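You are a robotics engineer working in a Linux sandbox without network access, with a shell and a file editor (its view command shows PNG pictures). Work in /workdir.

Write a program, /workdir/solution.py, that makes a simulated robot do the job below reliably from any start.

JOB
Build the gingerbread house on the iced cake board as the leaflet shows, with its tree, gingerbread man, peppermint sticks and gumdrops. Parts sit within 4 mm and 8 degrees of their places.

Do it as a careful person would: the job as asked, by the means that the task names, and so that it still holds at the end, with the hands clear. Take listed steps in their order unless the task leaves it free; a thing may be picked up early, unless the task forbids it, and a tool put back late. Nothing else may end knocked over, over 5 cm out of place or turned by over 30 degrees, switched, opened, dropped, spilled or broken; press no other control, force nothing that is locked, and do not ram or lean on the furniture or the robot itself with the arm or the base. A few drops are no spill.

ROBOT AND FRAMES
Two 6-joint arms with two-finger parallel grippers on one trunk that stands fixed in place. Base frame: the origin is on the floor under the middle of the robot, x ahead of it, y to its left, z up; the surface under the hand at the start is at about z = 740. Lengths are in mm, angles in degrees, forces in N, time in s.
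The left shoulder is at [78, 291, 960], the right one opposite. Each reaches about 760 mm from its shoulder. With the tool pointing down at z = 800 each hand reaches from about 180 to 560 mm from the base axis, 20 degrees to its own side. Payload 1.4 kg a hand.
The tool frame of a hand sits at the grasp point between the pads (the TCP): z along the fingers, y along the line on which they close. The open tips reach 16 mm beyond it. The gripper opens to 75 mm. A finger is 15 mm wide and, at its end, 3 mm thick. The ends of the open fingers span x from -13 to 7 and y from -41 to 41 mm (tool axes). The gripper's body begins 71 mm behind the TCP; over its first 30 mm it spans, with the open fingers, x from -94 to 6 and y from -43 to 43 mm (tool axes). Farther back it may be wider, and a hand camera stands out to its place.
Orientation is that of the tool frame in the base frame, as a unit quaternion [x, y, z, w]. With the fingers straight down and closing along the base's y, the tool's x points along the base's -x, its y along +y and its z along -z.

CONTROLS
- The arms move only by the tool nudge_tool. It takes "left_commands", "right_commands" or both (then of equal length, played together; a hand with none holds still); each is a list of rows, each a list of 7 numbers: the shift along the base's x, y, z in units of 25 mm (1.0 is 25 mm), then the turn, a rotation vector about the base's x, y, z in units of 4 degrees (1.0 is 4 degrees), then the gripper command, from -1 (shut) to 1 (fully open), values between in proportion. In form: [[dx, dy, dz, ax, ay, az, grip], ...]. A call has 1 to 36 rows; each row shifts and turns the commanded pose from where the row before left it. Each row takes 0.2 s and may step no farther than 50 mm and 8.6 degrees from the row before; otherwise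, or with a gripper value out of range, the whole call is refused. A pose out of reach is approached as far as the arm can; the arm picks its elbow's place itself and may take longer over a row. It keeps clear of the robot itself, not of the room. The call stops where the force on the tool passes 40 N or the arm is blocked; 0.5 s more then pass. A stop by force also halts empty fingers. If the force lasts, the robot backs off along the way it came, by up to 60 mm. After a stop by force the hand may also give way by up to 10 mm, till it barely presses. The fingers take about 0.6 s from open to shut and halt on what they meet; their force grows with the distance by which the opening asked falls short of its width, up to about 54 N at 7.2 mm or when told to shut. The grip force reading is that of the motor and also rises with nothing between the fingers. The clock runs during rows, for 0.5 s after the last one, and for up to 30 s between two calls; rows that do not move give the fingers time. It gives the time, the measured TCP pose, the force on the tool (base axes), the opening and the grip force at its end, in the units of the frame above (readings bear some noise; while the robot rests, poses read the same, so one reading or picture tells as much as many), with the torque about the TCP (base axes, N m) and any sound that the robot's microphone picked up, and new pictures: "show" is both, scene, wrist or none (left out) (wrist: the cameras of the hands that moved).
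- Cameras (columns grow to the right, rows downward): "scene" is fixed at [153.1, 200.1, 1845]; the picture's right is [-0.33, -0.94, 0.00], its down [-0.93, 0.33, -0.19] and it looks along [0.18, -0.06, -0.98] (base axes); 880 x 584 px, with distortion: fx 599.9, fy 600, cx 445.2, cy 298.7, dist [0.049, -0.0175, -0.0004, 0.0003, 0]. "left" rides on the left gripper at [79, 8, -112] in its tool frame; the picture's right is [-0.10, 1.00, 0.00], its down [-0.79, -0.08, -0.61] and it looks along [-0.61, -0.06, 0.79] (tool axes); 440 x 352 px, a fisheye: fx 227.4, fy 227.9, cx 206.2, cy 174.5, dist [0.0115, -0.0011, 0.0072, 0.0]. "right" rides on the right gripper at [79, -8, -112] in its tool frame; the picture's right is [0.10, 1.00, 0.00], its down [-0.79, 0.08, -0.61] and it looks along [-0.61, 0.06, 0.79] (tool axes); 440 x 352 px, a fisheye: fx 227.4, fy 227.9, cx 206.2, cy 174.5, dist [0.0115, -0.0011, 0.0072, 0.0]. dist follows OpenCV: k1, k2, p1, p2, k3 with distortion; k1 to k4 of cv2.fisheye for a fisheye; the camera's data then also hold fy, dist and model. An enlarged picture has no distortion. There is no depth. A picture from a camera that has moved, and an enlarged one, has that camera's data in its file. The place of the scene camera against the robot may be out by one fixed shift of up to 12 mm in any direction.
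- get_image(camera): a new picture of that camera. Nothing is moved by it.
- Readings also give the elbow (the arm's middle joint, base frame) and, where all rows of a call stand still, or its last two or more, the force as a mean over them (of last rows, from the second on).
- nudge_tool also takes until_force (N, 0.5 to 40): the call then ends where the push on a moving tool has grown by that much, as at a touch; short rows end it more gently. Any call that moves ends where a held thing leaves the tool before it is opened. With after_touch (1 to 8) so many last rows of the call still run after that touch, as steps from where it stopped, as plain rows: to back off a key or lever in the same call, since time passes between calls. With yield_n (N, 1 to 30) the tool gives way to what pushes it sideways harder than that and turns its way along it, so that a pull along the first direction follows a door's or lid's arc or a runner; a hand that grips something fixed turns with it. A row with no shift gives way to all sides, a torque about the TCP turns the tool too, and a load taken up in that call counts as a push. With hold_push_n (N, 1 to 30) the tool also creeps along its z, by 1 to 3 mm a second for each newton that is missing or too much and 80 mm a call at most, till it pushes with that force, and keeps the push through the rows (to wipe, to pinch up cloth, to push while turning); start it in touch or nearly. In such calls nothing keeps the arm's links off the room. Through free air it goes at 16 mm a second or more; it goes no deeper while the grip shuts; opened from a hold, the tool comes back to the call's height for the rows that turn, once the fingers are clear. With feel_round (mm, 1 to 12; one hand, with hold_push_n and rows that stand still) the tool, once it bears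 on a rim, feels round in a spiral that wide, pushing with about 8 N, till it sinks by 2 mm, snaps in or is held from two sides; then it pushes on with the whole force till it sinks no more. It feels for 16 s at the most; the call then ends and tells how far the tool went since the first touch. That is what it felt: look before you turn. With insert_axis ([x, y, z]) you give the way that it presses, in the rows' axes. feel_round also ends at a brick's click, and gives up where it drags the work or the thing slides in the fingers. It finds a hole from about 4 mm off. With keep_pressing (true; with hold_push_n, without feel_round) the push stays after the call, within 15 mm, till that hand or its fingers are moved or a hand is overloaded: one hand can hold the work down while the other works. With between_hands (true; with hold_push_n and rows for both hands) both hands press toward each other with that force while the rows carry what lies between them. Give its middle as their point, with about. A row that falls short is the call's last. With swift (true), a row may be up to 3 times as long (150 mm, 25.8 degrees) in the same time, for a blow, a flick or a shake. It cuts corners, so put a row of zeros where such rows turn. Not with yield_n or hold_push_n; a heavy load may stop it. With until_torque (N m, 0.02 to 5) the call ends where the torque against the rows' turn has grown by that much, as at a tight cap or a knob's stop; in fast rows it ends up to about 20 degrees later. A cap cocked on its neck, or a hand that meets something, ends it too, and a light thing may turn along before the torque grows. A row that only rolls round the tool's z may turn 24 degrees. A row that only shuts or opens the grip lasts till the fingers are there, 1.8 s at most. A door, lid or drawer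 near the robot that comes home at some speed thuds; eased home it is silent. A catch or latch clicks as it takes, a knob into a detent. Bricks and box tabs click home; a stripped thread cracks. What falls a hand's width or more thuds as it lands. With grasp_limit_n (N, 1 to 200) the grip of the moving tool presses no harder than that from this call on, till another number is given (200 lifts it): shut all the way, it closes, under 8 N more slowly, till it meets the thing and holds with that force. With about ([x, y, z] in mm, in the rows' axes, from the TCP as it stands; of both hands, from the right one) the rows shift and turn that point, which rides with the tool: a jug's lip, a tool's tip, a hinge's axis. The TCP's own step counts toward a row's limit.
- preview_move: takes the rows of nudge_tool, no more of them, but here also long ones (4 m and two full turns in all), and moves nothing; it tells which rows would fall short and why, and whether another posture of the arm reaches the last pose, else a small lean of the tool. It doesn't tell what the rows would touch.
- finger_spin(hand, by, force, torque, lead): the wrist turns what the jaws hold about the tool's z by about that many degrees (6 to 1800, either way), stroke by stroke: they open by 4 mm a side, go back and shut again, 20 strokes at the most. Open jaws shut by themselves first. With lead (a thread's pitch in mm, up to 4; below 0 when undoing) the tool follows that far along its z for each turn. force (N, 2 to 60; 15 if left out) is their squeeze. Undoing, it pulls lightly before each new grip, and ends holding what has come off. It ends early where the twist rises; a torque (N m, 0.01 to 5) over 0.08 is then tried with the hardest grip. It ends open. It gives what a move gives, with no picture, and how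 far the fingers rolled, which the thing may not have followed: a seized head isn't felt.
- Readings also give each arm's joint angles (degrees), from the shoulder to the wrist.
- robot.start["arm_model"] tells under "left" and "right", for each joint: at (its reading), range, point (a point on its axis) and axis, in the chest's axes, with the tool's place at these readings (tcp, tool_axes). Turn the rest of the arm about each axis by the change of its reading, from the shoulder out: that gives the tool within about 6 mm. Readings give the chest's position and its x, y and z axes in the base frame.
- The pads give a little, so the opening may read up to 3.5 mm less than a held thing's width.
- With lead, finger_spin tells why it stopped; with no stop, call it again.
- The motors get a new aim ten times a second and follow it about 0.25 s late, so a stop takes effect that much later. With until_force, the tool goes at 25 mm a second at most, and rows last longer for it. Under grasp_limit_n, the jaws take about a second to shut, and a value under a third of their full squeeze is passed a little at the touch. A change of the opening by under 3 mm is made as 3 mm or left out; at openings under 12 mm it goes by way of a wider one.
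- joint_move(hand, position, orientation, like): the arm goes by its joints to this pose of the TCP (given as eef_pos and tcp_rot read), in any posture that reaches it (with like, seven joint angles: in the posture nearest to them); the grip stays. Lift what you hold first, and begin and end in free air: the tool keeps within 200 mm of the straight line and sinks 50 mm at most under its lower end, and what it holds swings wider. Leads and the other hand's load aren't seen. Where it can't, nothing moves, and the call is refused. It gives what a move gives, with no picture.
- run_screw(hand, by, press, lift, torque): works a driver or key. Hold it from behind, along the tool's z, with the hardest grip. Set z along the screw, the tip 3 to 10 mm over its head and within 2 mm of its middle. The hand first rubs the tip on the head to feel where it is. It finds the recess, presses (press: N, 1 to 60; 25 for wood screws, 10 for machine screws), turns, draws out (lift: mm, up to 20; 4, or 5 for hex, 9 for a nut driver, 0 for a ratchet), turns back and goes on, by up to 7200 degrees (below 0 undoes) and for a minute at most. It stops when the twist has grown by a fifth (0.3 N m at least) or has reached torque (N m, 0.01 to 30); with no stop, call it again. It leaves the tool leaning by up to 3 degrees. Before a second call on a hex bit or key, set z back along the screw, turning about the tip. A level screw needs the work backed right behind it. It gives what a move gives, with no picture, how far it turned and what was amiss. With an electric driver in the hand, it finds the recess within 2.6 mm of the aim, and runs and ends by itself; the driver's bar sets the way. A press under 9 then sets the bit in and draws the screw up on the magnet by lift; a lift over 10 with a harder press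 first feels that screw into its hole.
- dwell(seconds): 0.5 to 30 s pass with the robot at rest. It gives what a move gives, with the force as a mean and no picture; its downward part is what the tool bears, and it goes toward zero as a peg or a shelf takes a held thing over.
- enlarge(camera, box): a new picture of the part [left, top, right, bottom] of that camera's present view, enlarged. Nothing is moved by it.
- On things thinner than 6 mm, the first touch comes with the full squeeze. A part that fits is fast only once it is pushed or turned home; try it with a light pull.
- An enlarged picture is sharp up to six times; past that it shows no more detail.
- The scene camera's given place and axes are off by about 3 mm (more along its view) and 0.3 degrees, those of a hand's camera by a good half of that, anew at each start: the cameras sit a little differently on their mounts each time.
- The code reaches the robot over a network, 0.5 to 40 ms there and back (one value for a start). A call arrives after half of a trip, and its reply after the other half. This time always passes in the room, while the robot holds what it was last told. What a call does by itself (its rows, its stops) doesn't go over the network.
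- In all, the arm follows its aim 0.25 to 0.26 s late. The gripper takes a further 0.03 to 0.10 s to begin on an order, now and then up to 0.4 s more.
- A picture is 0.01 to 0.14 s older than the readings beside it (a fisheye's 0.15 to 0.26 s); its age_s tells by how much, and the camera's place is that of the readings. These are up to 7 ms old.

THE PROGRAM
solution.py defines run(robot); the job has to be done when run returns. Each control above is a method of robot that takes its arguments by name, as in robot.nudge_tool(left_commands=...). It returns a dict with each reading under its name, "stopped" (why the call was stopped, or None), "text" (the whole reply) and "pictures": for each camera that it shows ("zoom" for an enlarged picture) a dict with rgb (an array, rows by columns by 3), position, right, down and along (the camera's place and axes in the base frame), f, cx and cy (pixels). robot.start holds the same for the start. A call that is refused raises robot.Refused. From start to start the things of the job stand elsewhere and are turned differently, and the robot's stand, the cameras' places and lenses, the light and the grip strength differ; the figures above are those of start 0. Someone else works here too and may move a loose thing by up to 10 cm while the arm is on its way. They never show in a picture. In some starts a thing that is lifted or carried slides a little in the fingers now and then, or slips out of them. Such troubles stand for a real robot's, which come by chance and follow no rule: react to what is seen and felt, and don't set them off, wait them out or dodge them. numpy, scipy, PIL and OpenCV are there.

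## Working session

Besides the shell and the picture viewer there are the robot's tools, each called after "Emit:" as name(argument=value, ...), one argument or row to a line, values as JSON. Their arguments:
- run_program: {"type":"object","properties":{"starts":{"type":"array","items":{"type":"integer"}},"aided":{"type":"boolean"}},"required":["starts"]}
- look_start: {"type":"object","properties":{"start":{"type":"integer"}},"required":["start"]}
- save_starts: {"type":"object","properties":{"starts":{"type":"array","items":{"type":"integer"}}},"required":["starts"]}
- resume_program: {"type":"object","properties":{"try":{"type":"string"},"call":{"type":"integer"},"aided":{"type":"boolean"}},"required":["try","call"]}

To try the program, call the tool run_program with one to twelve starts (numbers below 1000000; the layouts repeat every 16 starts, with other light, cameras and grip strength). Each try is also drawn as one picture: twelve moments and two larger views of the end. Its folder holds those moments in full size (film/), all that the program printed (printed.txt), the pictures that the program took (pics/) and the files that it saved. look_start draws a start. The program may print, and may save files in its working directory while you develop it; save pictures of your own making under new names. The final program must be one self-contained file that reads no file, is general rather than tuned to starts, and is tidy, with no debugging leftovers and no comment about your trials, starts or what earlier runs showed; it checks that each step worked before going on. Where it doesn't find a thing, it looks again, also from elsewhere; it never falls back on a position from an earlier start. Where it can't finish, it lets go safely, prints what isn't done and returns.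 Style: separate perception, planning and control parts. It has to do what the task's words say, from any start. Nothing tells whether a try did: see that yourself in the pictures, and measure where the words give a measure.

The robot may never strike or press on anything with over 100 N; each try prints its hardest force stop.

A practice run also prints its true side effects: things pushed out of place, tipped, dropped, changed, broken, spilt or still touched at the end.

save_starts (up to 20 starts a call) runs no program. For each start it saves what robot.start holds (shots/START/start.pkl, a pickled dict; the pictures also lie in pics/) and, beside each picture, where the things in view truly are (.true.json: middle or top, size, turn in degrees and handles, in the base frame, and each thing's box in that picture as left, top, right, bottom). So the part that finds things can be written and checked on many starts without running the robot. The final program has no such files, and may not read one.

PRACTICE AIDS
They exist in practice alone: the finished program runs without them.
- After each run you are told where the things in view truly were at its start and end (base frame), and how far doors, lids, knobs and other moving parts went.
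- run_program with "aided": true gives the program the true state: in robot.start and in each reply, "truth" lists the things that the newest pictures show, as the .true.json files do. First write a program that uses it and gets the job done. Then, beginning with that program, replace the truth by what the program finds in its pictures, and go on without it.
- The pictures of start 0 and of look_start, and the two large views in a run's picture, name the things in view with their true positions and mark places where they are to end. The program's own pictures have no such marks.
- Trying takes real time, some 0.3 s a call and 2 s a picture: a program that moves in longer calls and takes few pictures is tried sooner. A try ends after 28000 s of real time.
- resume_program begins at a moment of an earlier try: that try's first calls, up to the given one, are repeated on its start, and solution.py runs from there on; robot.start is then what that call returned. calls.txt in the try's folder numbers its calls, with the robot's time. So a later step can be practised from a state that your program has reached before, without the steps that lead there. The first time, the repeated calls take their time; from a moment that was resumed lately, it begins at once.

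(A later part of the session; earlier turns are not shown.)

```bash
cd /workdir/dev/src; cat f_kinematics.py g_arm.py h_scene.py
```

```text
from e_search import *

# ======================================================================================
# Kinematics
# ======================================================================================


def rotations(axis, angles):
    c, s = np.cos(angles), np.sin(angles)
    i, j = (axis + 1) % 3, (axis + 2) % 3
    R = np.zeros(np.shape(angles) + (3, 3))
    R[..., axis, axis], R[..., i, i], R[..., j, j], R[..., j, i], R[..., i, j] = 1, c, c, s, -s
    return R


class Linkage:
    """One arm: a turning base, three pitch joints, a side joint and a roll. Angles in radians."""

    JOINTS = [0, 1, 3, 4, 5, 6]

    def __init__(self, start, hand):
        model = start["arm_model"][hand]
        self.side = 1.0 if hand == "left" else -1.0
        self.limits = np.radians(np.array(model["range"])[self.JOINTS])
        at = np.radians(np.array(model["at"])[self.JOINTS])
        points, axes = (np.array(model[k])[self.JOINTS] for k in ("point", "axis"))
        wrist = points[4] + axes[4] * ((points[5] - points[4]) @ axes[4])
        self.base = np.r_[points[0, :2], points[1, 2]] + np.round(start["chest position"])
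        self.neck = np.linalg.norm((points[1] - points[0])[:2])
        self.lengths = np.linalg.norm(np.diff([*points[1:4], wrist], axis=0), axis=1)
        self.crook = at[1] + at[2] - np.arccos((points[3, 2] - points[2, 2]) / self.lengths[1])
        self.wrist_to_tcp = np.array(model["tool_axes"]) @ (np.array(model["tcp"]) - wrist)

    def frames(self, q):
        """The shoulder, elbow, pitch and wrist points, and the pose of the tool, for one or many postures."""
        q = np.asarray(q, float)
        swing = rotations(2, -self.side * q[..., 0])
        pitches = q[..., 1], q[..., 1] + q[..., 2] - self.crook, q[..., 1:4].sum(axis=-1)
        points = [self.base + swing[..., 0] * self.neck]
        for length, pitch in zip(self.lengths, pitches):
            points.append(points[-1] + length * (swing @ rotations(1, pitch))[..., 2])
        R = swing @ rotations(1, pitches[2]) @ rotations(0, self.side * (np.pi / 2 - q[..., 4])) \
            @ rotations(2, -self.side * q[..., 5])
        T = np.zeros(q.shape[:-1] + (4, 4))
        T[..., :3, :3], T[..., :3, 3], T[..., 3, 3] = R, points[-1] + R @ self.wrist_to_tcp, 1
        return np.stack(points, axis=-2), T

    def tool(self, q):
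        return self.frames(q)[1]

    def posture(self, T):
        """Joint angles for one or many tool poses, elbow up; nan where out of reach."""
        R = T[..., :3, :3]
        wrist = T[..., :3, 3] - R @ self.wrist_to_tcp - self.base
        heading = np.arctan2(wrist[..., 1], wrist[..., 0])
        local = rotations(2, -heading) @ R
        pitch = np.arctan2(local[..., 0, 2], local[..., 2, 2]) % (2 * np.pi)
        lean = -np.arcsin(np.clip(local[..., 1, 2], -1, 1))
        roll = np.arctan2(local[..., 1, 0], local[..., 1, 1])
        upper, fore, last = self.lengths
        out = np.hypot(wrist[..., 0], wrist[..., 1]) - self.neck - last * np.sin(pitch)
        up = wrist[..., 2] - last * np.cos(pitch)
        cosine = (out ** 2 + up ** 2 - upper ** 2 - fore ** 2) / (2 * upper * fore)
        bend = np.arccos(np.where(np.abs(cosine) <= 1, cosine, np.nan))
        shoulder = np.arctan2(out, up) - np.arctan2(fore * np.sin(bend), upper + fore * np.cos(bend))
        elbow = bend + self.crook
        return np.stack([-self.side * heading, shoulder, elbow, pitch - shoulder - elbow,
                         np.pi / 2 - self.side * lean, -self.side * roll], axis=-1)

    def slopes(self, q):
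        """The tool's pose, and its motion (in its own axes) with each joint."""
        T = self.tool(q + np.vstack([np.zeros(6), 1e-5 * np.eye(6)]))
        D = inverse(T[0]) @ T[1:]
        return T[0], np.c_[D[:, :3, 3], D[:, 2, 1], D[:, 0, 2], D[:, 1, 0]].T / 1e-5

    def nearest(self, T, q):
        """The posture near q that brings the tool to T, or as close to it as the arm reaches."""
        exact = self.posture(T)
        if np.all(np.isfinite(exact)) and exact[2] - self.crook > 0.15:
            return exact
        scale = np.array([1, 1, 1, 200, 200, 200])
        for _ in range(6):
            now, J = self.slopes(q)
            J, miss = J * scale[:, None], pose_twist(inverse(now) @ T) * scale
            q = q + np.linalg.solve(J.T @ J + 400 * np.eye(6), J.T @ miss)
        return q
from f_kinematics import *

# ======================================================================================
# Control: one arm with its hand and camera
# ======================================================================================

ROW_MM, ROW_DEGREES, MOST_ROWS = 25.0, 4.0, 36
TRAVEL_PACE, CAREFUL_PACE, FINE_PACE = 34.0, 12.0, 4.0
# Friction and play leave a joint short of its aim by the same amount only if it always comes from the same side.
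USUAL_SIDES = np.array([1, 1, 1, -1, 1, 1])
LEAST_BEND = np.radians(9)
RUN_UP = np.radians([0.9, 0.6, 1.2, 1.2, 1.8, 5.0])
MOST_LAG = np.radians([1.5, 1.5, 2.0, 2.5, 2.5, 3.0])


class Trouble(Exception):
    """A step did not go as planned."""


class Interrupted(Trouble):
    """The robot ended a move before its last row."""


def pose_in(reading, hand):
    return pose(Rotation.from_quat(reading[hand + "_tcp_rot"]).as_matrix(), reading[hand + "_eef_pos"])


def camera_pose(picture):
    axes = np.array([picture["right"], picture["down"], picture["along"]]).T
    return pose(Rotation.from_matrix(axes).as_matrix(), picture["position"])


class Arm:
    """Keeps three postures apart: the one aimed at, the one read (aim + lag) and the true one (read + bias)."""

    def __init__(self, robot, hand):
        self.robot, self.hand, self.linkage = robot, hand, Linkage(robot.start, hand)
        picture = robot.start["pictures"][hand]
        self.aim = pose_in(robot.start, hand)
        self.tool = Body(hand + " hand", self.aim, PALM)
        self.camera = Body(hand + " camera", inverse(self.aim) @ camera_pose(picture), parent=self.tool)
        self.fingers = [Body("finger", np.eye(4), FINGERS[side], self.tool) for side in (1, -1)]
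        self.links = [Body("link", np.eye(4), block((-36, -36, -30), (36, 36, length + 20), UNSURE))
                      for length in self.linkage.lengths[:2]]
        self.parts = [self.tool, *self.fingers, *self.links]
        self.lens = View(picture, self.camera)
        self.offsets, self.bias, self.lag = np.zeros((3, 6))
        self.opening, self.held = WIDEST, None
        self._note(robot.start)

    def _note(self, reading):
        joints = np.radians(np.array(reading[self.hand + "_joint angles"])[Linkage.JOINTS])
        self.read = self.linkage.nearest(pose_in(reading, self.hand), joints)
        self.gap, self.squeeze = reading[self.hand + "_finger_gap"], reading[self.hand + "_finger_force"]
        for side, finger in zip((1, -1), self.fingers):
            finger.local = shift(y=side * self.gap / 2)
        self.set_bias(self.bias)

    def set_bias(self, bias):
        self.bias = bias
        joints, self.tool.local = self.linkage.frames(self.posture)
        for link, first, last in zip(self.links, joints, joints[1:]):
            along = unit(last - first)
            across = unit(np.cross(Z, along))
            link.local = pose(np.c_[across, np.cross(along, across), along], first)

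    def adopt_tool_pose(self):
        """Takes the tool's pose, as pictures have corrected it, for the true one."""
        self.set_bias(self.linkage.nearest(self.tool.local, self.posture) - self.read)

    @property
    def posture(self):
        return self.read + self.bias

    @property
    def aimed(self):
        return self.linkage.nearest(self.aim, self.read)

    @property
    def limits(self):
        limits = self.linkage.limits + self.offsets[:, None]
        limits[2, 0] = self.linkage.crook + LEAST_BEND + max(self.offsets[2], 0)
        return limits

    def _timed(self, postures, pace):
        """Tool poses, one for each row, along the postures: about pace mm apart, closer at both ends."""
        fine = np.vstack([np.linspace(a, b, 16, endpoint=False) for a, b in zip(postures, postures[1:])] + [postures[-1:]])
        T = self.linkage.tool(fine)
        turns = Rotation.from_matrix(T[1:, :3, :3] @ T[:-1, :3, :3].transpose(0, 2, 1)).magnitude()
        steps = np.maximum(np.linalg.norm(np.diff(T[:, :3, 3], axis=0), axis=1), 270 * turns)
        way = np.r_[0, np.cumsum(steps + 1e-9)]
        count = int(np.ceil(way[-1] / pace + min(way[-1] / pace, 2.0)))
        speed = np.minimum(np.minimum(np.arange(count) + 1, count - np.arange(count)), 3)
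        marks = np.cumsum(speed) / speed.sum() * way[-1]
        return list(self.linkage.tool(np.stack([np.interp(marks, way, joint) for joint in fine.T], axis=1)))

    def _send(self, poses, **options):
        for first in range(0, len(poses), MOST_ROWS):
            line = [self.aim, *poses[first:first + MOST_ROWS]]
            rows = [[*((b[:3, 3] - a[:3, 3]) / ROW_MM).tolist(),
                     *(np.degrees(rot_log(b @ inverse(a))) / ROW_DEGREES).tolist(), 2 * self.opening / WIDEST - 1]
                    for a, b in zip(line, line[1:])]
            reply = self.robot.nudge_tool(**{self.hand + "_commands": rows}, **options)
            self._note(reply)
            self.aim = line[-1]
            if reply["stopped"] or "out of reach" in reply["text"]:
                log("INTERRUPTED", self.hand, reply["stopped"], [l for l in reply["text"].split("\n") if "reach" in l])
                self.aim = self.linkage.tool(self.read - self.lag)
                raise Interrupted(reply["stopped"] or "out of reach")

    def follow(self, *legs, **options):
        """Each leg is (true postures, pace); the arm pauses at the end of each."""
        poses, last = [], self.aimed
        low, high = self.linkage.limits.T + np.radians([[0.4], [-0.4]])
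        low[2] = self.linkage.crook + 0.75 * LEAST_BEND
        for postures, pace in legs:
            aims = np.vstack([last, np.clip(np.array(postures) - self.bias - self.lag, low, high)])
            poses += self._timed(aims, pace)
            poses, last = poses + poses[-1:], aims[-1]
        self._send(poses, **options)

    def line(self, first, last):
        """True postures along the straight line between two tool poses."""
        postures = [self.linkage.nearest(first, self.posture)]
        for share in np.linspace(0, 1, int(gap_between(first, last)[0] / 10) + 2)[1:]:
            postures.append(self.linkage.nearest(blend(first, last, share), postures[-1]))
        return postures

    def run_up(self, posture, heading=-Z):
        """The posture from which to come to rest at this one, ready to move on along the heading."""
        rates = posture - self.linkage.nearest(shift(*(-8 * heading)) @ self.linkage.tool(posture), posture)
        return posture - rates - RUN_UP * np.where(np.abs(rates) > np.radians(0.12), np.sign(rates), USUAL_SIDES)

    def settle(self, posture, heading=-Z, route=()):
        """Comes to rest at a true posture in free air, by way of the route and a run-up."""
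        legs = [([*route, self.run_up(posture, heading)], TRAVEL_PACE), ([posture], 2 * FINE_PACE)]
        self.follow(*legs)
        self.lag = self.read - self.aimed
        if np.any(np.abs(self.lag) > MOST_LAG):
            log("RESYNC", self.hand, np.degrees(self.lag))
            self.aim, self.lag = self.linkage.tool(self.read), np.zeros(6)

    def grip(self, opening, rows=3, **options):
        self.opening = float(opening)
        self._send([self.aim] * rows, **options)

    def picture(self, box=None):
        if box is None:
            return View(self.robot.get_image(camera=self.hand)["pictures"][self.hand], self.camera)
        return View(self.robot.enlarge(camera=self.hand, box=[int(v) for v in box])["pictures"]["zoom"], self.camera)

    def close_up(self, points, margin=14, least=84):
        """An enlarged picture of the part of the view that holds these points of the world."""
        pixels = self.lens.pixels(apply(inverse(self.camera.world), points))
        pixels = pixels[np.isfinite(pixels[:, 0])]
        if not len(pixels):
            return self.picture()
        low, high = (np.clip(p, (50, 0), (370, 205)) for p in (pixels.min(axis=0) - margin, pixels.max(axis=0) + margin))
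        half = np.clip((high - low) / 2, least / 2, 115)
        middle = np.clip((low + high) / 2, half, self.lens.size - half)
        return self.picture([*(middle - half), *(middle + half)])
from g_arm import *

# ======================================================================================
# Perception: the arms' joint offsets, and where the things of the job stand
# ======================================================================================

BOARD_TOP = TABLE_Z + BOARD_THICKNESS
MOUNT_LOW, MOUNT_HIGH = np.array([-80, -440, 794]), np.array([163, 440, 861])
PACKED = {"wide rack": zip(("wall", "wall", "doorway gable", "window gable"), (shift(0, y, RACK_FLOOR) for y in RACK_SLOTS)),
          "narrow rack": zip(("door", "man", "lower tree half", "upper tree half"), (shift(0, y, RACK_FLOOR) for y in RACK_SLOTS)),
          "stick holder": [("stick", shift(x, 0, 4)) for x in (-20, 20)]}
PACKED = {name: list(parts) for name, parts in PACKED.items()}
# What stands on the table, with the turn (degrees) after which it looks the same, and the step to seek it by.
STANDING = {"board": (360, 4), "wide rack": (360, 6), "narrow rack": (360, 6), "roof": (180, 6), "chimney": (180, 15),
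            "stick holder": (180, 10), "red gumdrop": (1, 1), "green gumdrop": (1, 1), "yellow gumdrop": (1, 1)}
STANDING_DOUBTS = {"wide rack": (0, 180), "narrow rack": (0, 180), "chimney": (0, 90)}
SURE_SHARE, LEAST_SHARE = 0.75, 0.5


def standing(mm, degrees):
    return mm, mm, 0.01, 0.002, 0.002, degrees


class Calibration:
    """Fits each arm's joint offsets, and the board's place, to where the hand cameras saw the board."""

    MIDDLE, NOISE = shift(-20, 0, 110), np.r_[0.7, 0.7, 0.7, np.radians([0.25, 0.25, 0.25])]

    def __init__(self, arms, board):
        self.arms, self.board, self.sightings = arms, board, []

    def add(self, arm):
        self.sightings.append((self.arms.index(arm), arm.read, inverse(self.board.world) @ arm.camera.world))

    def _misses(self, v):
        board = shift(v[12], v[13], BOARD_TOP) @ turn(Z, v[14])
        found = [v[:12] / 4]
        for i, read, seen in self.sightings:
            arm = self.arms[i]
            reckoned = arm.linkage.tool(read + np.radians(v[6 * i:6 * i + 6])) @ self.MIDDLE
            found.append(pose_twist(inverse(reckoned) @ board @ seen @ inverse(arm.camera.local) @ self.MIDDLE) / self.NOISE)
        return np.concatenate(found)

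    def solve(self):
        """Gives the typical miss, in units of the expected noise."""
        first = np.r_[np.degrees([a.offsets for a in self.arms]).ravel(), self.board.local[:2, 3], yaw_of(self.board.local)]
        result = least_squares(self._misses, first, loss="soft_l1", ftol=1e-4)
        self.board.local = shift(*result.x[12:14], BOARD_TOP) @ turn(Z, result.x[14])
        for arm, offsets in zip(self.arms, np.radians(result.x[:12]).reshape(2, 6)):
            arm.offsets = offsets
            arm.set_bias(offsets)
        return float(np.sqrt(np.mean(result.fun[12:] ** 2)))


class Scene:
    """The things of the job, as Bodies named for their shapes; what stands on a thing has it as its parent."""

    def __init__(self, arms):
        self.arms, self.things, self.tints, self.places = arms, [], {}, {}
        self.board = self.add("board")
        self.mount = Body("mount", np.eye(4), block(MOUNT_LOW, MOUNT_HIGH, HAND))
        self.unseen = [Body("unseen", np.eye(4), block((170, -600, TABLE_Z), (700, 620, 860), UNSURE))]
        self.table, self.seen_from = [(0, 0, -1)], None
        self.far_edge = np.array([[0.0], [560.0], [20.0]])

    def add(self, name):
        thing = Body(name, np.eye(4), SHAPES[name])
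        self.things += [thing, *(Body(part, T, SHAPES[part], thing) for part, T in PACKED.get(name, ()))]
        return thing

    def family(self, thing):
        return [b for b in self.things if thing in b.chain()]

    def named(self, name):
        return [b for b in self.things if b.name == name]

    def other(self, arm):
        return self.arms[1 - self.arms.index(arm)]

    def snapshot(self, arm, view, known=()):
        return Snapshot(view, self.tints.get(arm, 0), [*known, self.mount, *(b for a in self.arms for b in a.parts)])

    def near(self, point, reach=300):
        """The bodies that may hide something at a point, or show behind it."""
        close = [b for b in self.things if np.linalg.norm(b.world[:2, 3] - point[:2]) < reach]
        return [*close, self.mount, *(b for arm in self.arms for b in arm.parts)]

    def on_table(self, point):
        return np.all([a * point[0] + b * point[1] + c < 0 for a, b, c in self.table], axis=0)

    def seek(self, thing, snapshots, area=WORK_AREA, spread=(2, 0.5), count=10):
        """Puts a thing where the snapshots show it best; gives the share of its outline that shows there."""
        family, (period, step) = self.family(thing), STANDING[thing.name]
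        mesh = joined([b.mesh.moved(inverse(thing.world) @ b.world) for b in family])
        field = ColourField(snapshots, area, np.linalg.norm(np.abs(mesh.triangles).max(axis=(0, 1))[:2]) + 20)
        height, trials = BOARD_TOP if thing is self.board else TABLE_Z, []

        def allowed(x, y):
            """The leaflet's pictures, beyond the board and the racks, are not to be taken for small things."""
            corner = self.board.world[:2, 3] - (0, 100)
            return self.on_table((x, y)) & ((x < corner[0]) | (y < corner[1]) | thing.name.endswith(("board", "rack")))

        for score, T in field.candidates(mesh, height, np.arange(0, period, step), count, allowed):
            for yaw in STANDING_DOUBTS.get(thing.name, (0,)):
                thing.local = T @ turn(Z, yaw)
                share, seen_from = self._verify(family, apply(thing.world, colour_marks(mesh)[0][0][1]), snapshots, spread)
                trials.append((share * score ** 0.25, share, thing.local, seen_from))
            if max(trial[1] for trial in trials) > SURE_SHARE:
                break
        log("seek", thing.name, [(round(t[1], 2), *np.round(t[2][:2, 3]).astype(int).tolist(), round(yaw_of(t[2]))) for t in trials])
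        _, share, thing.local, self.seen_from = max(trials, key=lambda trial: trial[0])
        return share

    def _verify(self, family, points, snapshots, spread):
        """Fits a thing to the snapshots that show it largest; gives its support and the pose of their first camera."""
        def worth(s):
            size = s.view.f[0] / np.linalg.norm((s.view.camera.world - family[0].world)[:3, 3])
            return s.sample(points[None])[1].mean() ** 2 * np.sqrt(size)

        views = [s.view.fixed() for s in sorted(snapshots, key=worth, reverse=True)[:3] if worth(s) > 0.1]
        if not views:
            return 0.0, snapshots[0].view.camera.world
        free = {family[0]: standing(10, 10), **{v.camera: np.repeat(spread, 3) for v in views}}
        others = [b for b in self.near(family[0].position) if b in self.things or b is self.mount]
        fit = Fit(views, family, others, free, (16, 12, 9, 7, 5, 3))
        return float(np.mean([fit.support([b])[1] for b in family])), views[0].camera.world

    def place_mount(self, views):
        """The plate that carries the arms overhangs the table; where its edge shows, its place is measured."""
        self.mount.mesh = block((MOUNT_HIGH[0] - 300, -380, MOUNT_LOW[2]), (MOUNT_HIGH[0], 380, MOUNT_HIGH[2]), HAND)
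        fit = Fit(views, [self.mount], [], {self.mount: (5, 0.01, 0.01, 0.002, 0.002, 0.3)}, (20, 14, 9, 6))
        self.mount.mesh = block(MOUNT_LOW, MOUNT_HIGH, HAND)
        log("mount", fit.support([self.mount]), self.mount.local[0, 3], yaw_of(self.mount.local))

    def loose(self, name):
        return [b for b in self.named(name) if b.parent is not self.board]

    @contextmanager
    def supposing(self, thing, parent, local):
        before = thing.parent, thing.local
        thing.parent, thing.local = parent, local
        try:
            yield
        finally:
            thing.parent, thing.local = before

    def backdrop(self, y, z):
        """How far ahead the room is free: the leaflet leans away behind the things, and other gear stands upright."""
        y_marks, edge, lean = self.far_edge
        return np.interp(y, y_marks, edge) + np.clip(0.5 * (z - TABLE_Z), 0, np.interp(y, y_marks, lean))

    def note_far_edge(self):
        points = np.vstack([apply(b.world, surface(b.mesh, 4.0)[0]) for b in self.things])
        y = np.arange(-700, 701, 20.0)
        beside = np.maximum(np.abs(points[:, 1] - y[:, None]) - 100, 0)
        edge = np.maximum(np.max(points[:, 0] - 0.5 * beside, axis=1) + 30, 495)
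        self.far_edge = y, edge, np.clip(y - self.board.world[1, 3] + 40, 30, 110)
```

```bash
cd /workdir/dev/src; cat i_space.py j_plan.py k_moves.py
```

```text
from h_scene import *

# ======================================================================================
# Planning: free space, routes and viewpoints
# ======================================================================================

BACKDROP_TOP = 1030.0
LIMIT_MARGIN = np.radians([3, 3, 6, 2, 4, 7])
FAR = 60.0
TUCKED = np.radians([0, -25, 100, 83, 90, 0])


def carried(T, points):
    """Points of the tool's frame under each of many tool poses."""
    return points @ T[:, :3, :3].transpose(0, 2, 1) + T[:, None, :3, 3]


def arm_balls(arm, postures, gap):
    """Centres (for each posture) and radii of the balls that fill a hand and then the arm's links."""
    joints, T = arm.linkage.frames(postures)
    hand = hand_balls(gap)
    links = [np.linspace(joints[:, i], joints[:, i + 1], count, axis=1) for i, count in enumerate((8, 8, 3))]
    return np.concatenate([carried(T, hand[:, :3]), *links], axis=1), np.r_[hand[:, 3], np.full(19, 42.0)]


def within_limits(arm, postures, share=1.0):
    low, high = arm.limits.T
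    with np.errstate(invalid="ignore"):
        return np.all((postures > low + share * LIMIT_MARGIN) & (postures < high - share * LIMIT_MARGIN), axis=-1)


class Space:
    """The room that one arm has among the things, the table, the backdrop and the robot itself."""

    def __init__(self, scene, arm, without=(), other_postures=None):
        self.scene, self.arm = scene, arm
        things = [b for b in scene.unseen or scene.things if b not in without and arm.tool not in b.chain()]
        self.tree = cKDTree(np.vstack([np.zeros(3), *(apply(b.world, surface(b.mesh, 4.0)[0]) for b in things)]))
        other = scene.other(arm)
        self.others = np.array([(*other.linkage.base, 60)])
        for posture in [other.posture] if other_postures is None else other_postures:
            centres, radii = arm_balls(other, posture[None], other.gap)
            tips = (*apply(other.linkage.tool(posture), (-5, 0, 0)), 85 if other.held else 55)
            self.others = np.vstack([self.others, np.c_[centres[0], radii + 12][radii > 15], tips])

    def things_at(self, centres):
        return np.minimum(self.tree.query(centres, distance_upper_bound=FAR + 42)[0], centres[..., 2] - TABLE_Z)

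    def room_at(self, centres):
        x, y, z = np.moveaxis(centres, -1, 0)
        backdrop = np.maximum(self.scene.backdrop(y, z) - x, z - BACKDROP_TOP)
        local = apply(inverse(self.scene.mount.world), centres)
        mount = np.linalg.norm(np.maximum(np.maximum(MOUNT_LOW - local, local - MOUNT_HIGH), 0), axis=-1)
        return np.minimum(backdrop, mount)

    def robot_at(self, centres):
        return np.min(np.linalg.norm(centres[..., None, :] - self.others[:, :3], axis=-1) - self.others[:, 3], axis=-1)

    def clearance(self, postures, gap, load=None):
        """The least distance to anything, for each posture; load is points in the tool's frame."""
        postures = np.reshape(postures, (-1, 6))
        if not np.all(np.isfinite(postures)):
            return np.full(len(postures), -FAR)
        centres, radii = arm_balls(self.arm, postures, gap)
        hand, upper_arm = slice(0, -19), slice(-19, -11)
        large = radii > 7
        trunk = np.concatenate([centres[:, upper_arm], np.tile(self.arm.linkage.base - 55 * Z, (len(centres), 1, 1))], 1)
        own = np.linalg.norm(centres[:, hand][:, large[hand], None] - trunk[:, None], axis=-1).min(axis=-1) - 42
        found = [self.things_at(centres) - radii, self.room_at(centres) - radii,
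                 self.robot_at(centres[:, large]) - radii[large], own - radii[hand][large[hand]]]
        if load is not None:
            points = carried(self.arm.linkage.tool(postures), load)
            found += [self.things_at(points), self.room_at(points), self.robot_at(points[:, ::8])]
        self.found = found  # DEV
        return np.minimum(np.concatenate(found, axis=1).min(axis=1), FAR)

    def is_open(self, first, last, gap, load, margin):
        """Whether the joints can go straight from one posture to another; the ends may be tighter than the way."""
        count = int(np.max(np.abs(last - first) * (550, 550, 450, 300, 200, 130)) / 10) + 2
        postures = np.linspace(first, last, count)
        tips = self.arm.linkage.tool(postures)[:, :3, 3]
        found = self.clearance(postures, gap, load)
        ends = [found[i] - 2 + 0.25 * np.linalg.norm(tips - tips[i], axis=1) for i in (0, -1)]
        return bool(np.all(found >= np.minimum(margin, np.minimum(*ends))))

    def route(self, first, last, gap, load=None, margin=22.0):
        """Postures to pass between two postures, or None; it rises over things, or draws the arm in."""
        def escapes(posture):
            T = self.arm.linkage.tool(posture)
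            raised = [self.arm.linkage.posture(shift(z=h) @ T) for h in (35, 80, 130)]
            raised += [posture - np.radians([0, a, b, 0, 0, 0]) for a, b in ((8, 0), (16, 0), (20, -8), (28, 0))]
            tucked = np.r_[posture[0], TUCKED[1:4], posture[4:]]
            ways = [[]] + [[q] for q in raised if within_limits(self.arm, q)]
            return ways + [way + [tucked] for way in ways]

        @lru_cache(maxsize=None)
        def open_leg(a, b):
            return self.is_open(np.array(a), np.array(b), gap, load, margin)

        ways = [[first, *a, *b[::-1], last] for a in escapes(first) for b in escapes(last)]
        for way in sorted(ways, key=lambda w: np.sum(np.abs(np.diff(w, axis=0))[:, :4].max(axis=1) + 0.1)):
            stops = way[1:-1]
            if np.all(self.clearance(stops, gap, load) >= margin) if stops else True:
                if all(open_leg(tuple(a), tuple(b)) for a, b in zip(way, way[1:])):
                    return stops
        return None


def viewpoints(arm, target, distances, elevations, rolls=(0,), row=80):
    """Postures, with their camera poses, that show the target in the clear upper half of the picture."""
    heading = np.degrees(np.arctan2(*(target - arm.linkage.base)[1::-1]))
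    aside = turn(X, np.degrees((row - arm.lens.centre[1]) / arm.lens.f[1]))
    cameras = np.array([shift(*target) @ turn(Z, heading + azimuth + 90) @ turn(X, 90 + elevation) @ turn(Z, roll)
                        @ shift(z=-distance) @ aside for azimuth, elevation, distance, roll
                        in product(range(-120, 121, 20), elevations, distances, rolls)])
    postures = arm.linkage.posture(cameras @ inverse(arm.camera.local))
    good = within_limits(arm, postures)
    return postures[good], cameras[good]


def load_of(arm):
    """Points of the part that an arm holds, in the tool's frame."""
    return apply(arm.held.local, surface(arm.held.mesh, 8.0)[0]) if arm.held else None


def spread_out(postures, count):
    """So many postures that differ most from each other, in an order that makes a short tour."""
    scaled = postures * (1, 1, 1, 1, 1, 0.6)
    chosen = [int(np.argmin(np.linalg.norm(scaled - scaled.mean(axis=0), axis=1)))]
    while len(chosen) < min(count, len(postures)):
        chosen.append(int(np.linalg.norm(scaled[:, None] - scaled[chosen], axis=2).min(axis=1).argmax()))
    tour = [chosen.pop(0)]
    while chosen:
        tour.append(chosen.pop(int(np.abs(scaled[chosen] - scaled[tour[-1]]).max(axis=1).argmin())))
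    return postures[tour]


def watching_postures(scene, arm, points, normals, lowest=0.0, other_postures=None, count=14):
    """Postures from which an arm's camera shows much of a surface, the best first; long normals count for more."""
    middle = points.mean(axis=0)
    nearest = max(210, 2.2 * np.linalg.norm(points - middle, axis=1).max())
    postures, cameras = viewpoints(arm, middle, nearest + np.array([0, 60, 120, 190]), (20, 30, 40, 50, 62, 75), (-35, 0, 35))
    postures, cameras = np.vstack([postures, arm.posture]), np.concatenate([cameras, arm.camera.world[None]])
    eyes = cameras[:, :3, 3]
    facing = np.maximum(unit(eyes - middle) @ normals.T, 0)
    pixels = arm.lens.pixels(np.einsum("nji,nj->ni", cameras[:, :3, :3], middle - eyes))
    framed = np.all(np.abs(pixels - (arm.lens.centre[0], 80)) < (120, 45), axis=1)
    framed &= arm.linkage.tool(postures)[:, 2, 3] > lowest
    ease = framed * (1 - 0.08 * np.abs(postures - arm.posture).max(axis=1)) / np.sqrt(np.linalg.norm(eyes - middle, axis=1))
    ease[-1] *= 1.25
    space, found, tried = Space(scene, arm, other_postures=other_postures), [], []
    bodies = [b for b in scene.near(middle) if b not in arm.parts]
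    for i in np.argsort(-ease * facing.mean(axis=1)):
        if len(found) == count or ease[i] <= 0:
            break
        if all(np.linalg.norm(eyes[i] - eyes[k]) > 60 for k in tried) and space.clearance(postures[i], arm.gap)[0] > 25:
            rays = apply(inverse(cameras[i]), points)
            shown = Sight(Body("camera", cameras[i]), bodies).cast(unit(rays))[0] > np.linalg.norm(rays, axis=1) - 2
            tried.append(i)
            if np.sum(facing[i] * shown) > 0.15 * np.sum(facing[i]):
                found.append((ease[i] * np.mean(facing[i] * shown), i))
    return [postures[i] for _, i in sorted(found, reverse=True)]
from i_space import *

# ======================================================================================
# Planning: which hand takes a part, and how
# ======================================================================================

DOWN = turn(Y, 180)
PAD_DEPTH = 7.0
# Where the middle of the pads may lie on a part: (x, z) in its frame, and the same mirrored.
GRIP_SPOTS = {"wall": [(0, 42), (20, 42), (0, 51)], "window gable": [(0, 84), (24, 70)], "doorway gable": [(0, 82), (24, 68)],
              "door": [(0, 34), (0, 40), (5, 37)], "man": [(0, 34), (0, 44)], "lower tree half": [(0, 31), (12, 43), (11, 63)],
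              "upper tree half": [(14, 43), (18, 41), (13, 64)], "roof": [(0, 16)], "chimney": [(0, 39)], "stick": [(0, 48)],
              "red gumdrop": [(0, 11.5)], "green gumdrop": [(0, 11.5)], "yellow gumdrop": [(0, 11.5)]}
# A tree half can also be taken edge to edge, by its top branches: their height and span.
EDGE_GRIPS = dict.fromkeys(("lower tree half", "upper tree half"), (61.5, 35.2))
LIFT_OUT = 32.0
# By how much the fingers are opened beyond a part's width.
PICK_MARGIN, PLACE_MARGIN = 20.0, 9.0
LEAST_CLEARANCE = 1.0


class Grasp:
    """The tool's pose in a part's frame, with the width between the fingers and how awkward it is."""

    def __init__(self, x, z, yaw, tilt, width, cost=0.0):
        self.local = shift(x, 0, z) @ turn(Z, yaw) @ turn(Y, tilt) @ DOWN @ shift(z=-PAD_DEPTH)
        self.width, self.cost = width, cost + (tilt / 35) ** 2 + (x / 30) ** 2


@lru_cache(maxsize=None)
def grasps(name):
    spots = sorted({(side * x, z) for x, z in GRIP_SPOTS[name] for side in (1, -1)})
    if name in COOKIES:
        widths = {0: COOKIE, 180: COOKIE}
    elif name == "chimney":
        widths = {0: 30, 90: 36, 180: 30, 270: 36}
    else:
        widths = dict.fromkeys(range(0, 360, 15), 10 if name == "stick" else 19.5)
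    tilts = range(-60, 61, 5)
    found = [Grasp(x, z, yaw, tilt, widths[yaw]) for (x, z), yaw, tilt in product(spots, widths, tilts)]
    if name in EDGE_GRIPS:
        found += [Grasp(0, EDGE_GRIPS[name][0], yaw, tilt, EDGE_GRIPS[name][1], 2.5) for yaw, tilt in product((90, 270), tilts)]
    points = surface(SHAPES[name], 4.0)[0]
    return [g for g in found if apply(inverse(g.local), points)[:, 2].min() > -54]


def strain(arm, poses):
    """How hard tool poses are on an arm: small well inside its range, infinite outside."""
    postures = arm.linkage.posture(poses)
    low, high = arm.limits.T
    room = np.minimum(postures - low, high - postures) - LIMIT_MARGIN
    with np.errstate(invalid="ignore", over="ignore"):
        return np.where(np.all(room > 0, axis=-1), 2 * np.exp(-room / np.radians([8, 8, 12, 2, 8, 8])).sum(axis=-1), np.inf)


def raised(T, heights, direction=Z):
    """One or many poses, moved by each of the heights; the heights run along a new first axis."""
    return np.array([shift(*(h * direction)) @ T for h in heights])


class Transfer:
    """A way to move one part: the arm, the grasp, the part's lean as it is taken, and its place on the board."""

    def __init__(self, part, step, arm, grasp, lean, place, cost):
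        self.part, self.step, self.arm, self.grasp, self.lean, self.place, self.cost = part, step, arm, grasp, lean, place, cost

    def pick_pose(self):
        return self.part.world @ turn(X, self.lean) @ self.grasp.local


def reachable_transfers(arms, part, step, board):
    """All transfers that the arms can reach with the board at that pose, the easiest first."""
    options = grasps(part.name)
    G, own = np.array([g.local for g in options]), np.array([g.cost for g in options])
    leans = (0, -3, 3, -6, 6, -9, 9, -11, 11) if part.name in COOKIES else (0,)
    found = []
    for arm in arms:
        picks = np.array([strain(arm, raised(part.world @ turn(X, lean) @ G, (0, LIFT_OUT))).max(axis=0) + (lean / 6) ** 2
                          for lean in leans])
        for place in step.places:
            T = board @ place
            costs = own + picks.min(axis=0) + strain(arm, raised(T @ G, (0, step.entry + 14), T[:3, 2])).max(axis=0)
            found += [Transfer(part, step, arm, options[i], leans[picks[:, i].argmin()], place, costs[i]) for i in np.nonzero(costs < 99)[0]]
    return sorted(found, key=lambda transfer: transfer.cost)


def plan_transfer(scene, part, step):
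    """The transfer that is easiest on the arm and leaves the hand most room; None if there is none."""
    spaces = {arm: Space(scene, arm, without=[part], other_postures=[]) for arm in scene.arms}

    def crowding(arm, poses, gap):
        room = spaces[arm].clearance(arm.linkage.posture(poses), gap).min()
        return 4 * np.exp(-(room - LEAST_CLEARANCE) / 3) if room > LEAST_CLEARANCE else np.inf

    picks, best, tried = {}, None, 0
    for transfer in reachable_transfers(scene.arms, part, step, scene.board.world):
        if best and (transfer.cost > best.cost or tried > 150):
            break
        arm, grasp, T = transfer.arm, transfer.grasp, scene.board.world @ transfer.place
        if (arm, grasp) not in picks:
            picks[arm, grasp] = crowding(arm, raised(transfer.pick_pose(), (3, 18, LIFT_OUT)), grasp.width + PICK_MARGIN)
        if np.isfinite(picks[arm, grasp]):
            transfer.cost += picks[arm, grasp] + crowding(arm, raised(T @ grasp.local, (3, 15, 35), T[:3, 2]), grasp.width + PLACE_MARGIN)
            tried += 1
            if transfer.cost < (best.cost if best else np.inf):
                best = transfer
    return best


def plan_group(scene, steps):
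    """Transfers for as many of the steps as can be done, in the best order and with the best choice of parts."""
    plans = [[]]
    for step in steps:
        for part in scene.loose(step.name):
            first = plan_transfer(scene, part, step)
            if first:
                with scene.supposing(part, scene.board, first.place):
                    plans.append([first, *plan_group(scene, [s for s in steps if s is not step])])
    return min(plans, key=lambda plan: (-len(plan), sum(transfer.cost for transfer in plan)))
from j_plan import *

# ======================================================================================
# Control: travelling, looking and surveying the table
# ======================================================================================

SURVEY = np.radians([(-22, -21, 108, 83, 90, 0), (-14, -4, 80, 83, 90, 0), (-5, -25, 100, 83, 90, 0),
                     (16, -4, 80, 83, 90, 0), (22, -21, 108, 83, 90, 0), (45, -25, 100, 83, 90, 0)])
SURVEY_BOXES = (45, 0, 225, 180), (195, 0, 375, 180)
PARKED = TUCKED + np.radians([-25, 0, 0, 0, 0, 0])
SEARCH_HEIGHT, SEARCH_REACH = 880.0, 130.0
FINGERS_BOX = (96, 0, 316, 180)
HAND_SPREAD = (2.5, 2.5, 2.5, 0.6, 0.6, 0.6)
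LOOSE = ("wide rack", "narrow rack", "roof", "roof", "chimney", "stick holder", "red gumdrop", "green gumdrop",
         "yellow gumdrop")




def travel(scene, arm, posture, heading=-Z):
    """Brings an arm to rest at a posture, round everything; the other arm makes way if it has to."""
    def route():
        space, load = Space(scene, arm), load_of(arm)
        goal = arm.run_up(posture, heading)
        if space.robot_at(arm_balls(arm, posture[None], arm.gap)[0]).min() < 45:
            return None
        for margin in (22, 12, 6):
            stops = space.route(arm.posture, goal, max(arm.gap, arm.opening), load, margin)
            if stops is not None:
                return stops
        return None

    stops, other = route(), scene.other(arm)
    if stops is None and not other.held and np.abs(other.posture - PARKED).max() > 0.2:
        travel(scene, other, PARKED)
        stops = route()
    if stops is None:
        raise Trouble(f"no way for the {arm.hand} arm")
    arm.set_bias(arm.offsets)
    arm.settle(posture, heading, stops)


def travel_to_any(scene, arm, postures):
    """Goes to the first of the postures to which there is a way; tells whether there was one."""
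    for posture in postures:
        if np.abs(posture - arm.posture).max() < 1e-6:
            return True
        stops = Space(scene, arm).route(arm.posture, arm.run_up(posture), arm.gap, load_of(arm))
        if stops is not None:
            arm.set_bias(arm.offsets)
            arm.settle(posture, route=stops)
            return True
    return False


def sweep(scene, arm):
    """Enlarged pictures of an arm's side of the table, and whole ones of its middle, each with the posture read."""
    tiles, wide = [], []
    for posture in SURVEY:
        travel(scene, arm, posture)
        tiles += [(arm.read, arm.picture(box)) for box in SURVEY_BOXES]
        if posture[0] > np.radians(10):
            wide.append((arm.read, arm.picture()))
    return tiles, wide


def snapshots_of(scene, arm, shots):
    """The pictures of a sweep, placed by the joint offsets as they are known now."""
    now, snapshots = arm.tool.local, []
    for read, view in shots:
        arm.tool.local = arm.linkage.tool(read + arm.offsets)
        snapshots.append(Snapshot(view, scene.tints.get(arm, 0), [scene.mount, arm.tool, *arm.fingers]))
    arm.tool.local = now
    return snapshots


def sight_board(scene, arm, view):
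    """Corrects the tool's pose by a picture of the board, without trusting it much; tells whether that worked."""
    board, tool = scene.board, arm.tool.local
    fit = Fit([view], [board], arm.parts, {arm.tool: (15, 15, 15, 4, 4, 4)}, (24, 18, 12, 9, 7, 5, 3))
    if fit.support([board])[1] < 0.72:
        known, arm.tool.local = board.local, tool
        scene.seek(board, [scene.snapshot(arm, view)], known[:2, 3] + [(-80, -80), (80, 80)], (15, 4))
        arm.tool.local = known @ inverse(board.local) @ scene.seen_from @ inverse(arm.camera.local)
        board.local = known
        fit = Fit([view], [board], arm.parts, {arm.tool: (15, 15, 15, 4, 4, 4)}, (9, 5, 3))
    log("board", arm.hand, fit.support([board]), gap_between(tool, arm.tool.local))
    return fit.support([board])[1] > 0.72 and fit.support([board])[0] > 100


def calibrate(scene):
    """Each hand looks at the board from many postures; the same pictures tell where its camera sits."""
    calibration, placed = Calibration(scene.arms, scene.board), []
    for arm in scene.arms:
        travel(scene, scene.other(arm), PARKED)
        postures, _ = viewpoints(arm, scene.board.position, (240, 300, 360, 410), range(45, 90, 10), range(-40, 41, 20))
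        views = []
        for posture in spread_out(postures[Space(scene, arm).clearance(postures, arm.gap) > 35], 8):
            if travel_to_any(scene, arm, [posture]):
                view = arm.picture(FINGERS_BOX)
                if sight_board(scene, arm, view):
                    views.append(view)
                    placed.append(view.fixed(scene.board))
                    calibration.add(arm)
                    calibration.solve()
        if len(views) < 4:
            raise Trouble(f"the {arm.hand} camera does not see the board")
        before = arm.camera.local  # DEV
        Fit(views, arm.fingers, arm.parts, {arm.camera: (1.5, 1.5, 1.5, 0.05, 0.05, 0.05)}, (10, 5, 3))
        log("hand-eye", pose_twist(inverse(before) @ arm.camera.local)[:3], "miss", calibration.solve(), np.degrees(arm.offsets))
    calibration.solve()
    scene.place_mount(placed)


def search(scene, thing):
    """Looks for a thing on the table: round where it was thought to be, from several sides, and then everywhere."""
    last, known = thing.local, [b for b in scene.things if thing not in b.chain()]
    spots = [np.array(spot) for spot in product((230, 420, 600), range(-440, 561, 200))]
    spots = [last[:2, 3]] * 3 + sorted(filter(scene.on_table, spots), key=lambda spot: np.linalg.norm(spot - last[:2, 3]))
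    snapshots = []
    for spot in spots:
        area = np.clip(spot + [(-SEARCH_REACH,), (SEARCH_REACH,)], *WORK_AREA)
        cells = np.array([(x, y, TABLE_Z + 10) for x in np.linspace(*area[:, 0], 9) for y in np.linspace(*area[:, 1], 9)])
        unseen = 0.3 ** sum((s.sample(cells[None])[1][0] for s in snapshots), np.zeros(len(cells)))
        thing.local = shift(z=-200) @ last
        for arm in sorted(scene.arms, key=lambda a: (bool(a.held), np.linalg.norm(a.linkage.base[:2] - spot))):
            if travel_to_any(scene, arm, watching_postures(scene, arm, cells, np.outer(unseen, Z), SEARCH_HEIGHT)):
                snapshots.append(scene.snapshot(arm, arm.close_up(cells), known))
                if scene.seek(thing, snapshots, area, (4, 1)) > LEAST_SHARE:
                    return
                break
    thing.local = shift(z=-200) @ last
    raise Trouble(f"the {thing.name} is not to be found")


def survey(scene):
    """Finds the board, calibrates the arms on it, and finds all other things."""
    tiles, sightings = {}, []
    for arm in scene.arms:
        travel(scene, scene.other(arm), PARKED)
        tiles[arm], wide = sweep(scene, arm)
        scene.tints[arm] = table_tint(snapshots_of(scene, arm, tiles[arm]))
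        for snapshot in snapshots_of(scene, arm, wide):
            share = scene.seek(scene.board, [snapshot], np.array([(230, -200), (680, 260)]), (15, 4), 3)
            sightings.append((share, scene.board.local))
    scene.board.local = max(sightings, key=lambda sighting: sighting[0])[1]
    calibrate(scene)
    snapshots = [s for arm in scene.arms for s in snapshots_of(scene, arm, tiles[arm])]
    scene.table = table_outline(snapshots)
    found, doubtful = scene.board, []
    for name in LOOSE:
        for snapshot in snapshots:
            snapshot.cover(scene.family(found))
        found = scene.add(name)
        if scene.seek(found, snapshots) < LEAST_SHARE:
            found.local = shift(z=-200) @ found.local
            doubtful.append(found)
    for thing in doubtful:
        search(scene, thing)
    scene.unseen = []
    scene.note_far_edge()
```

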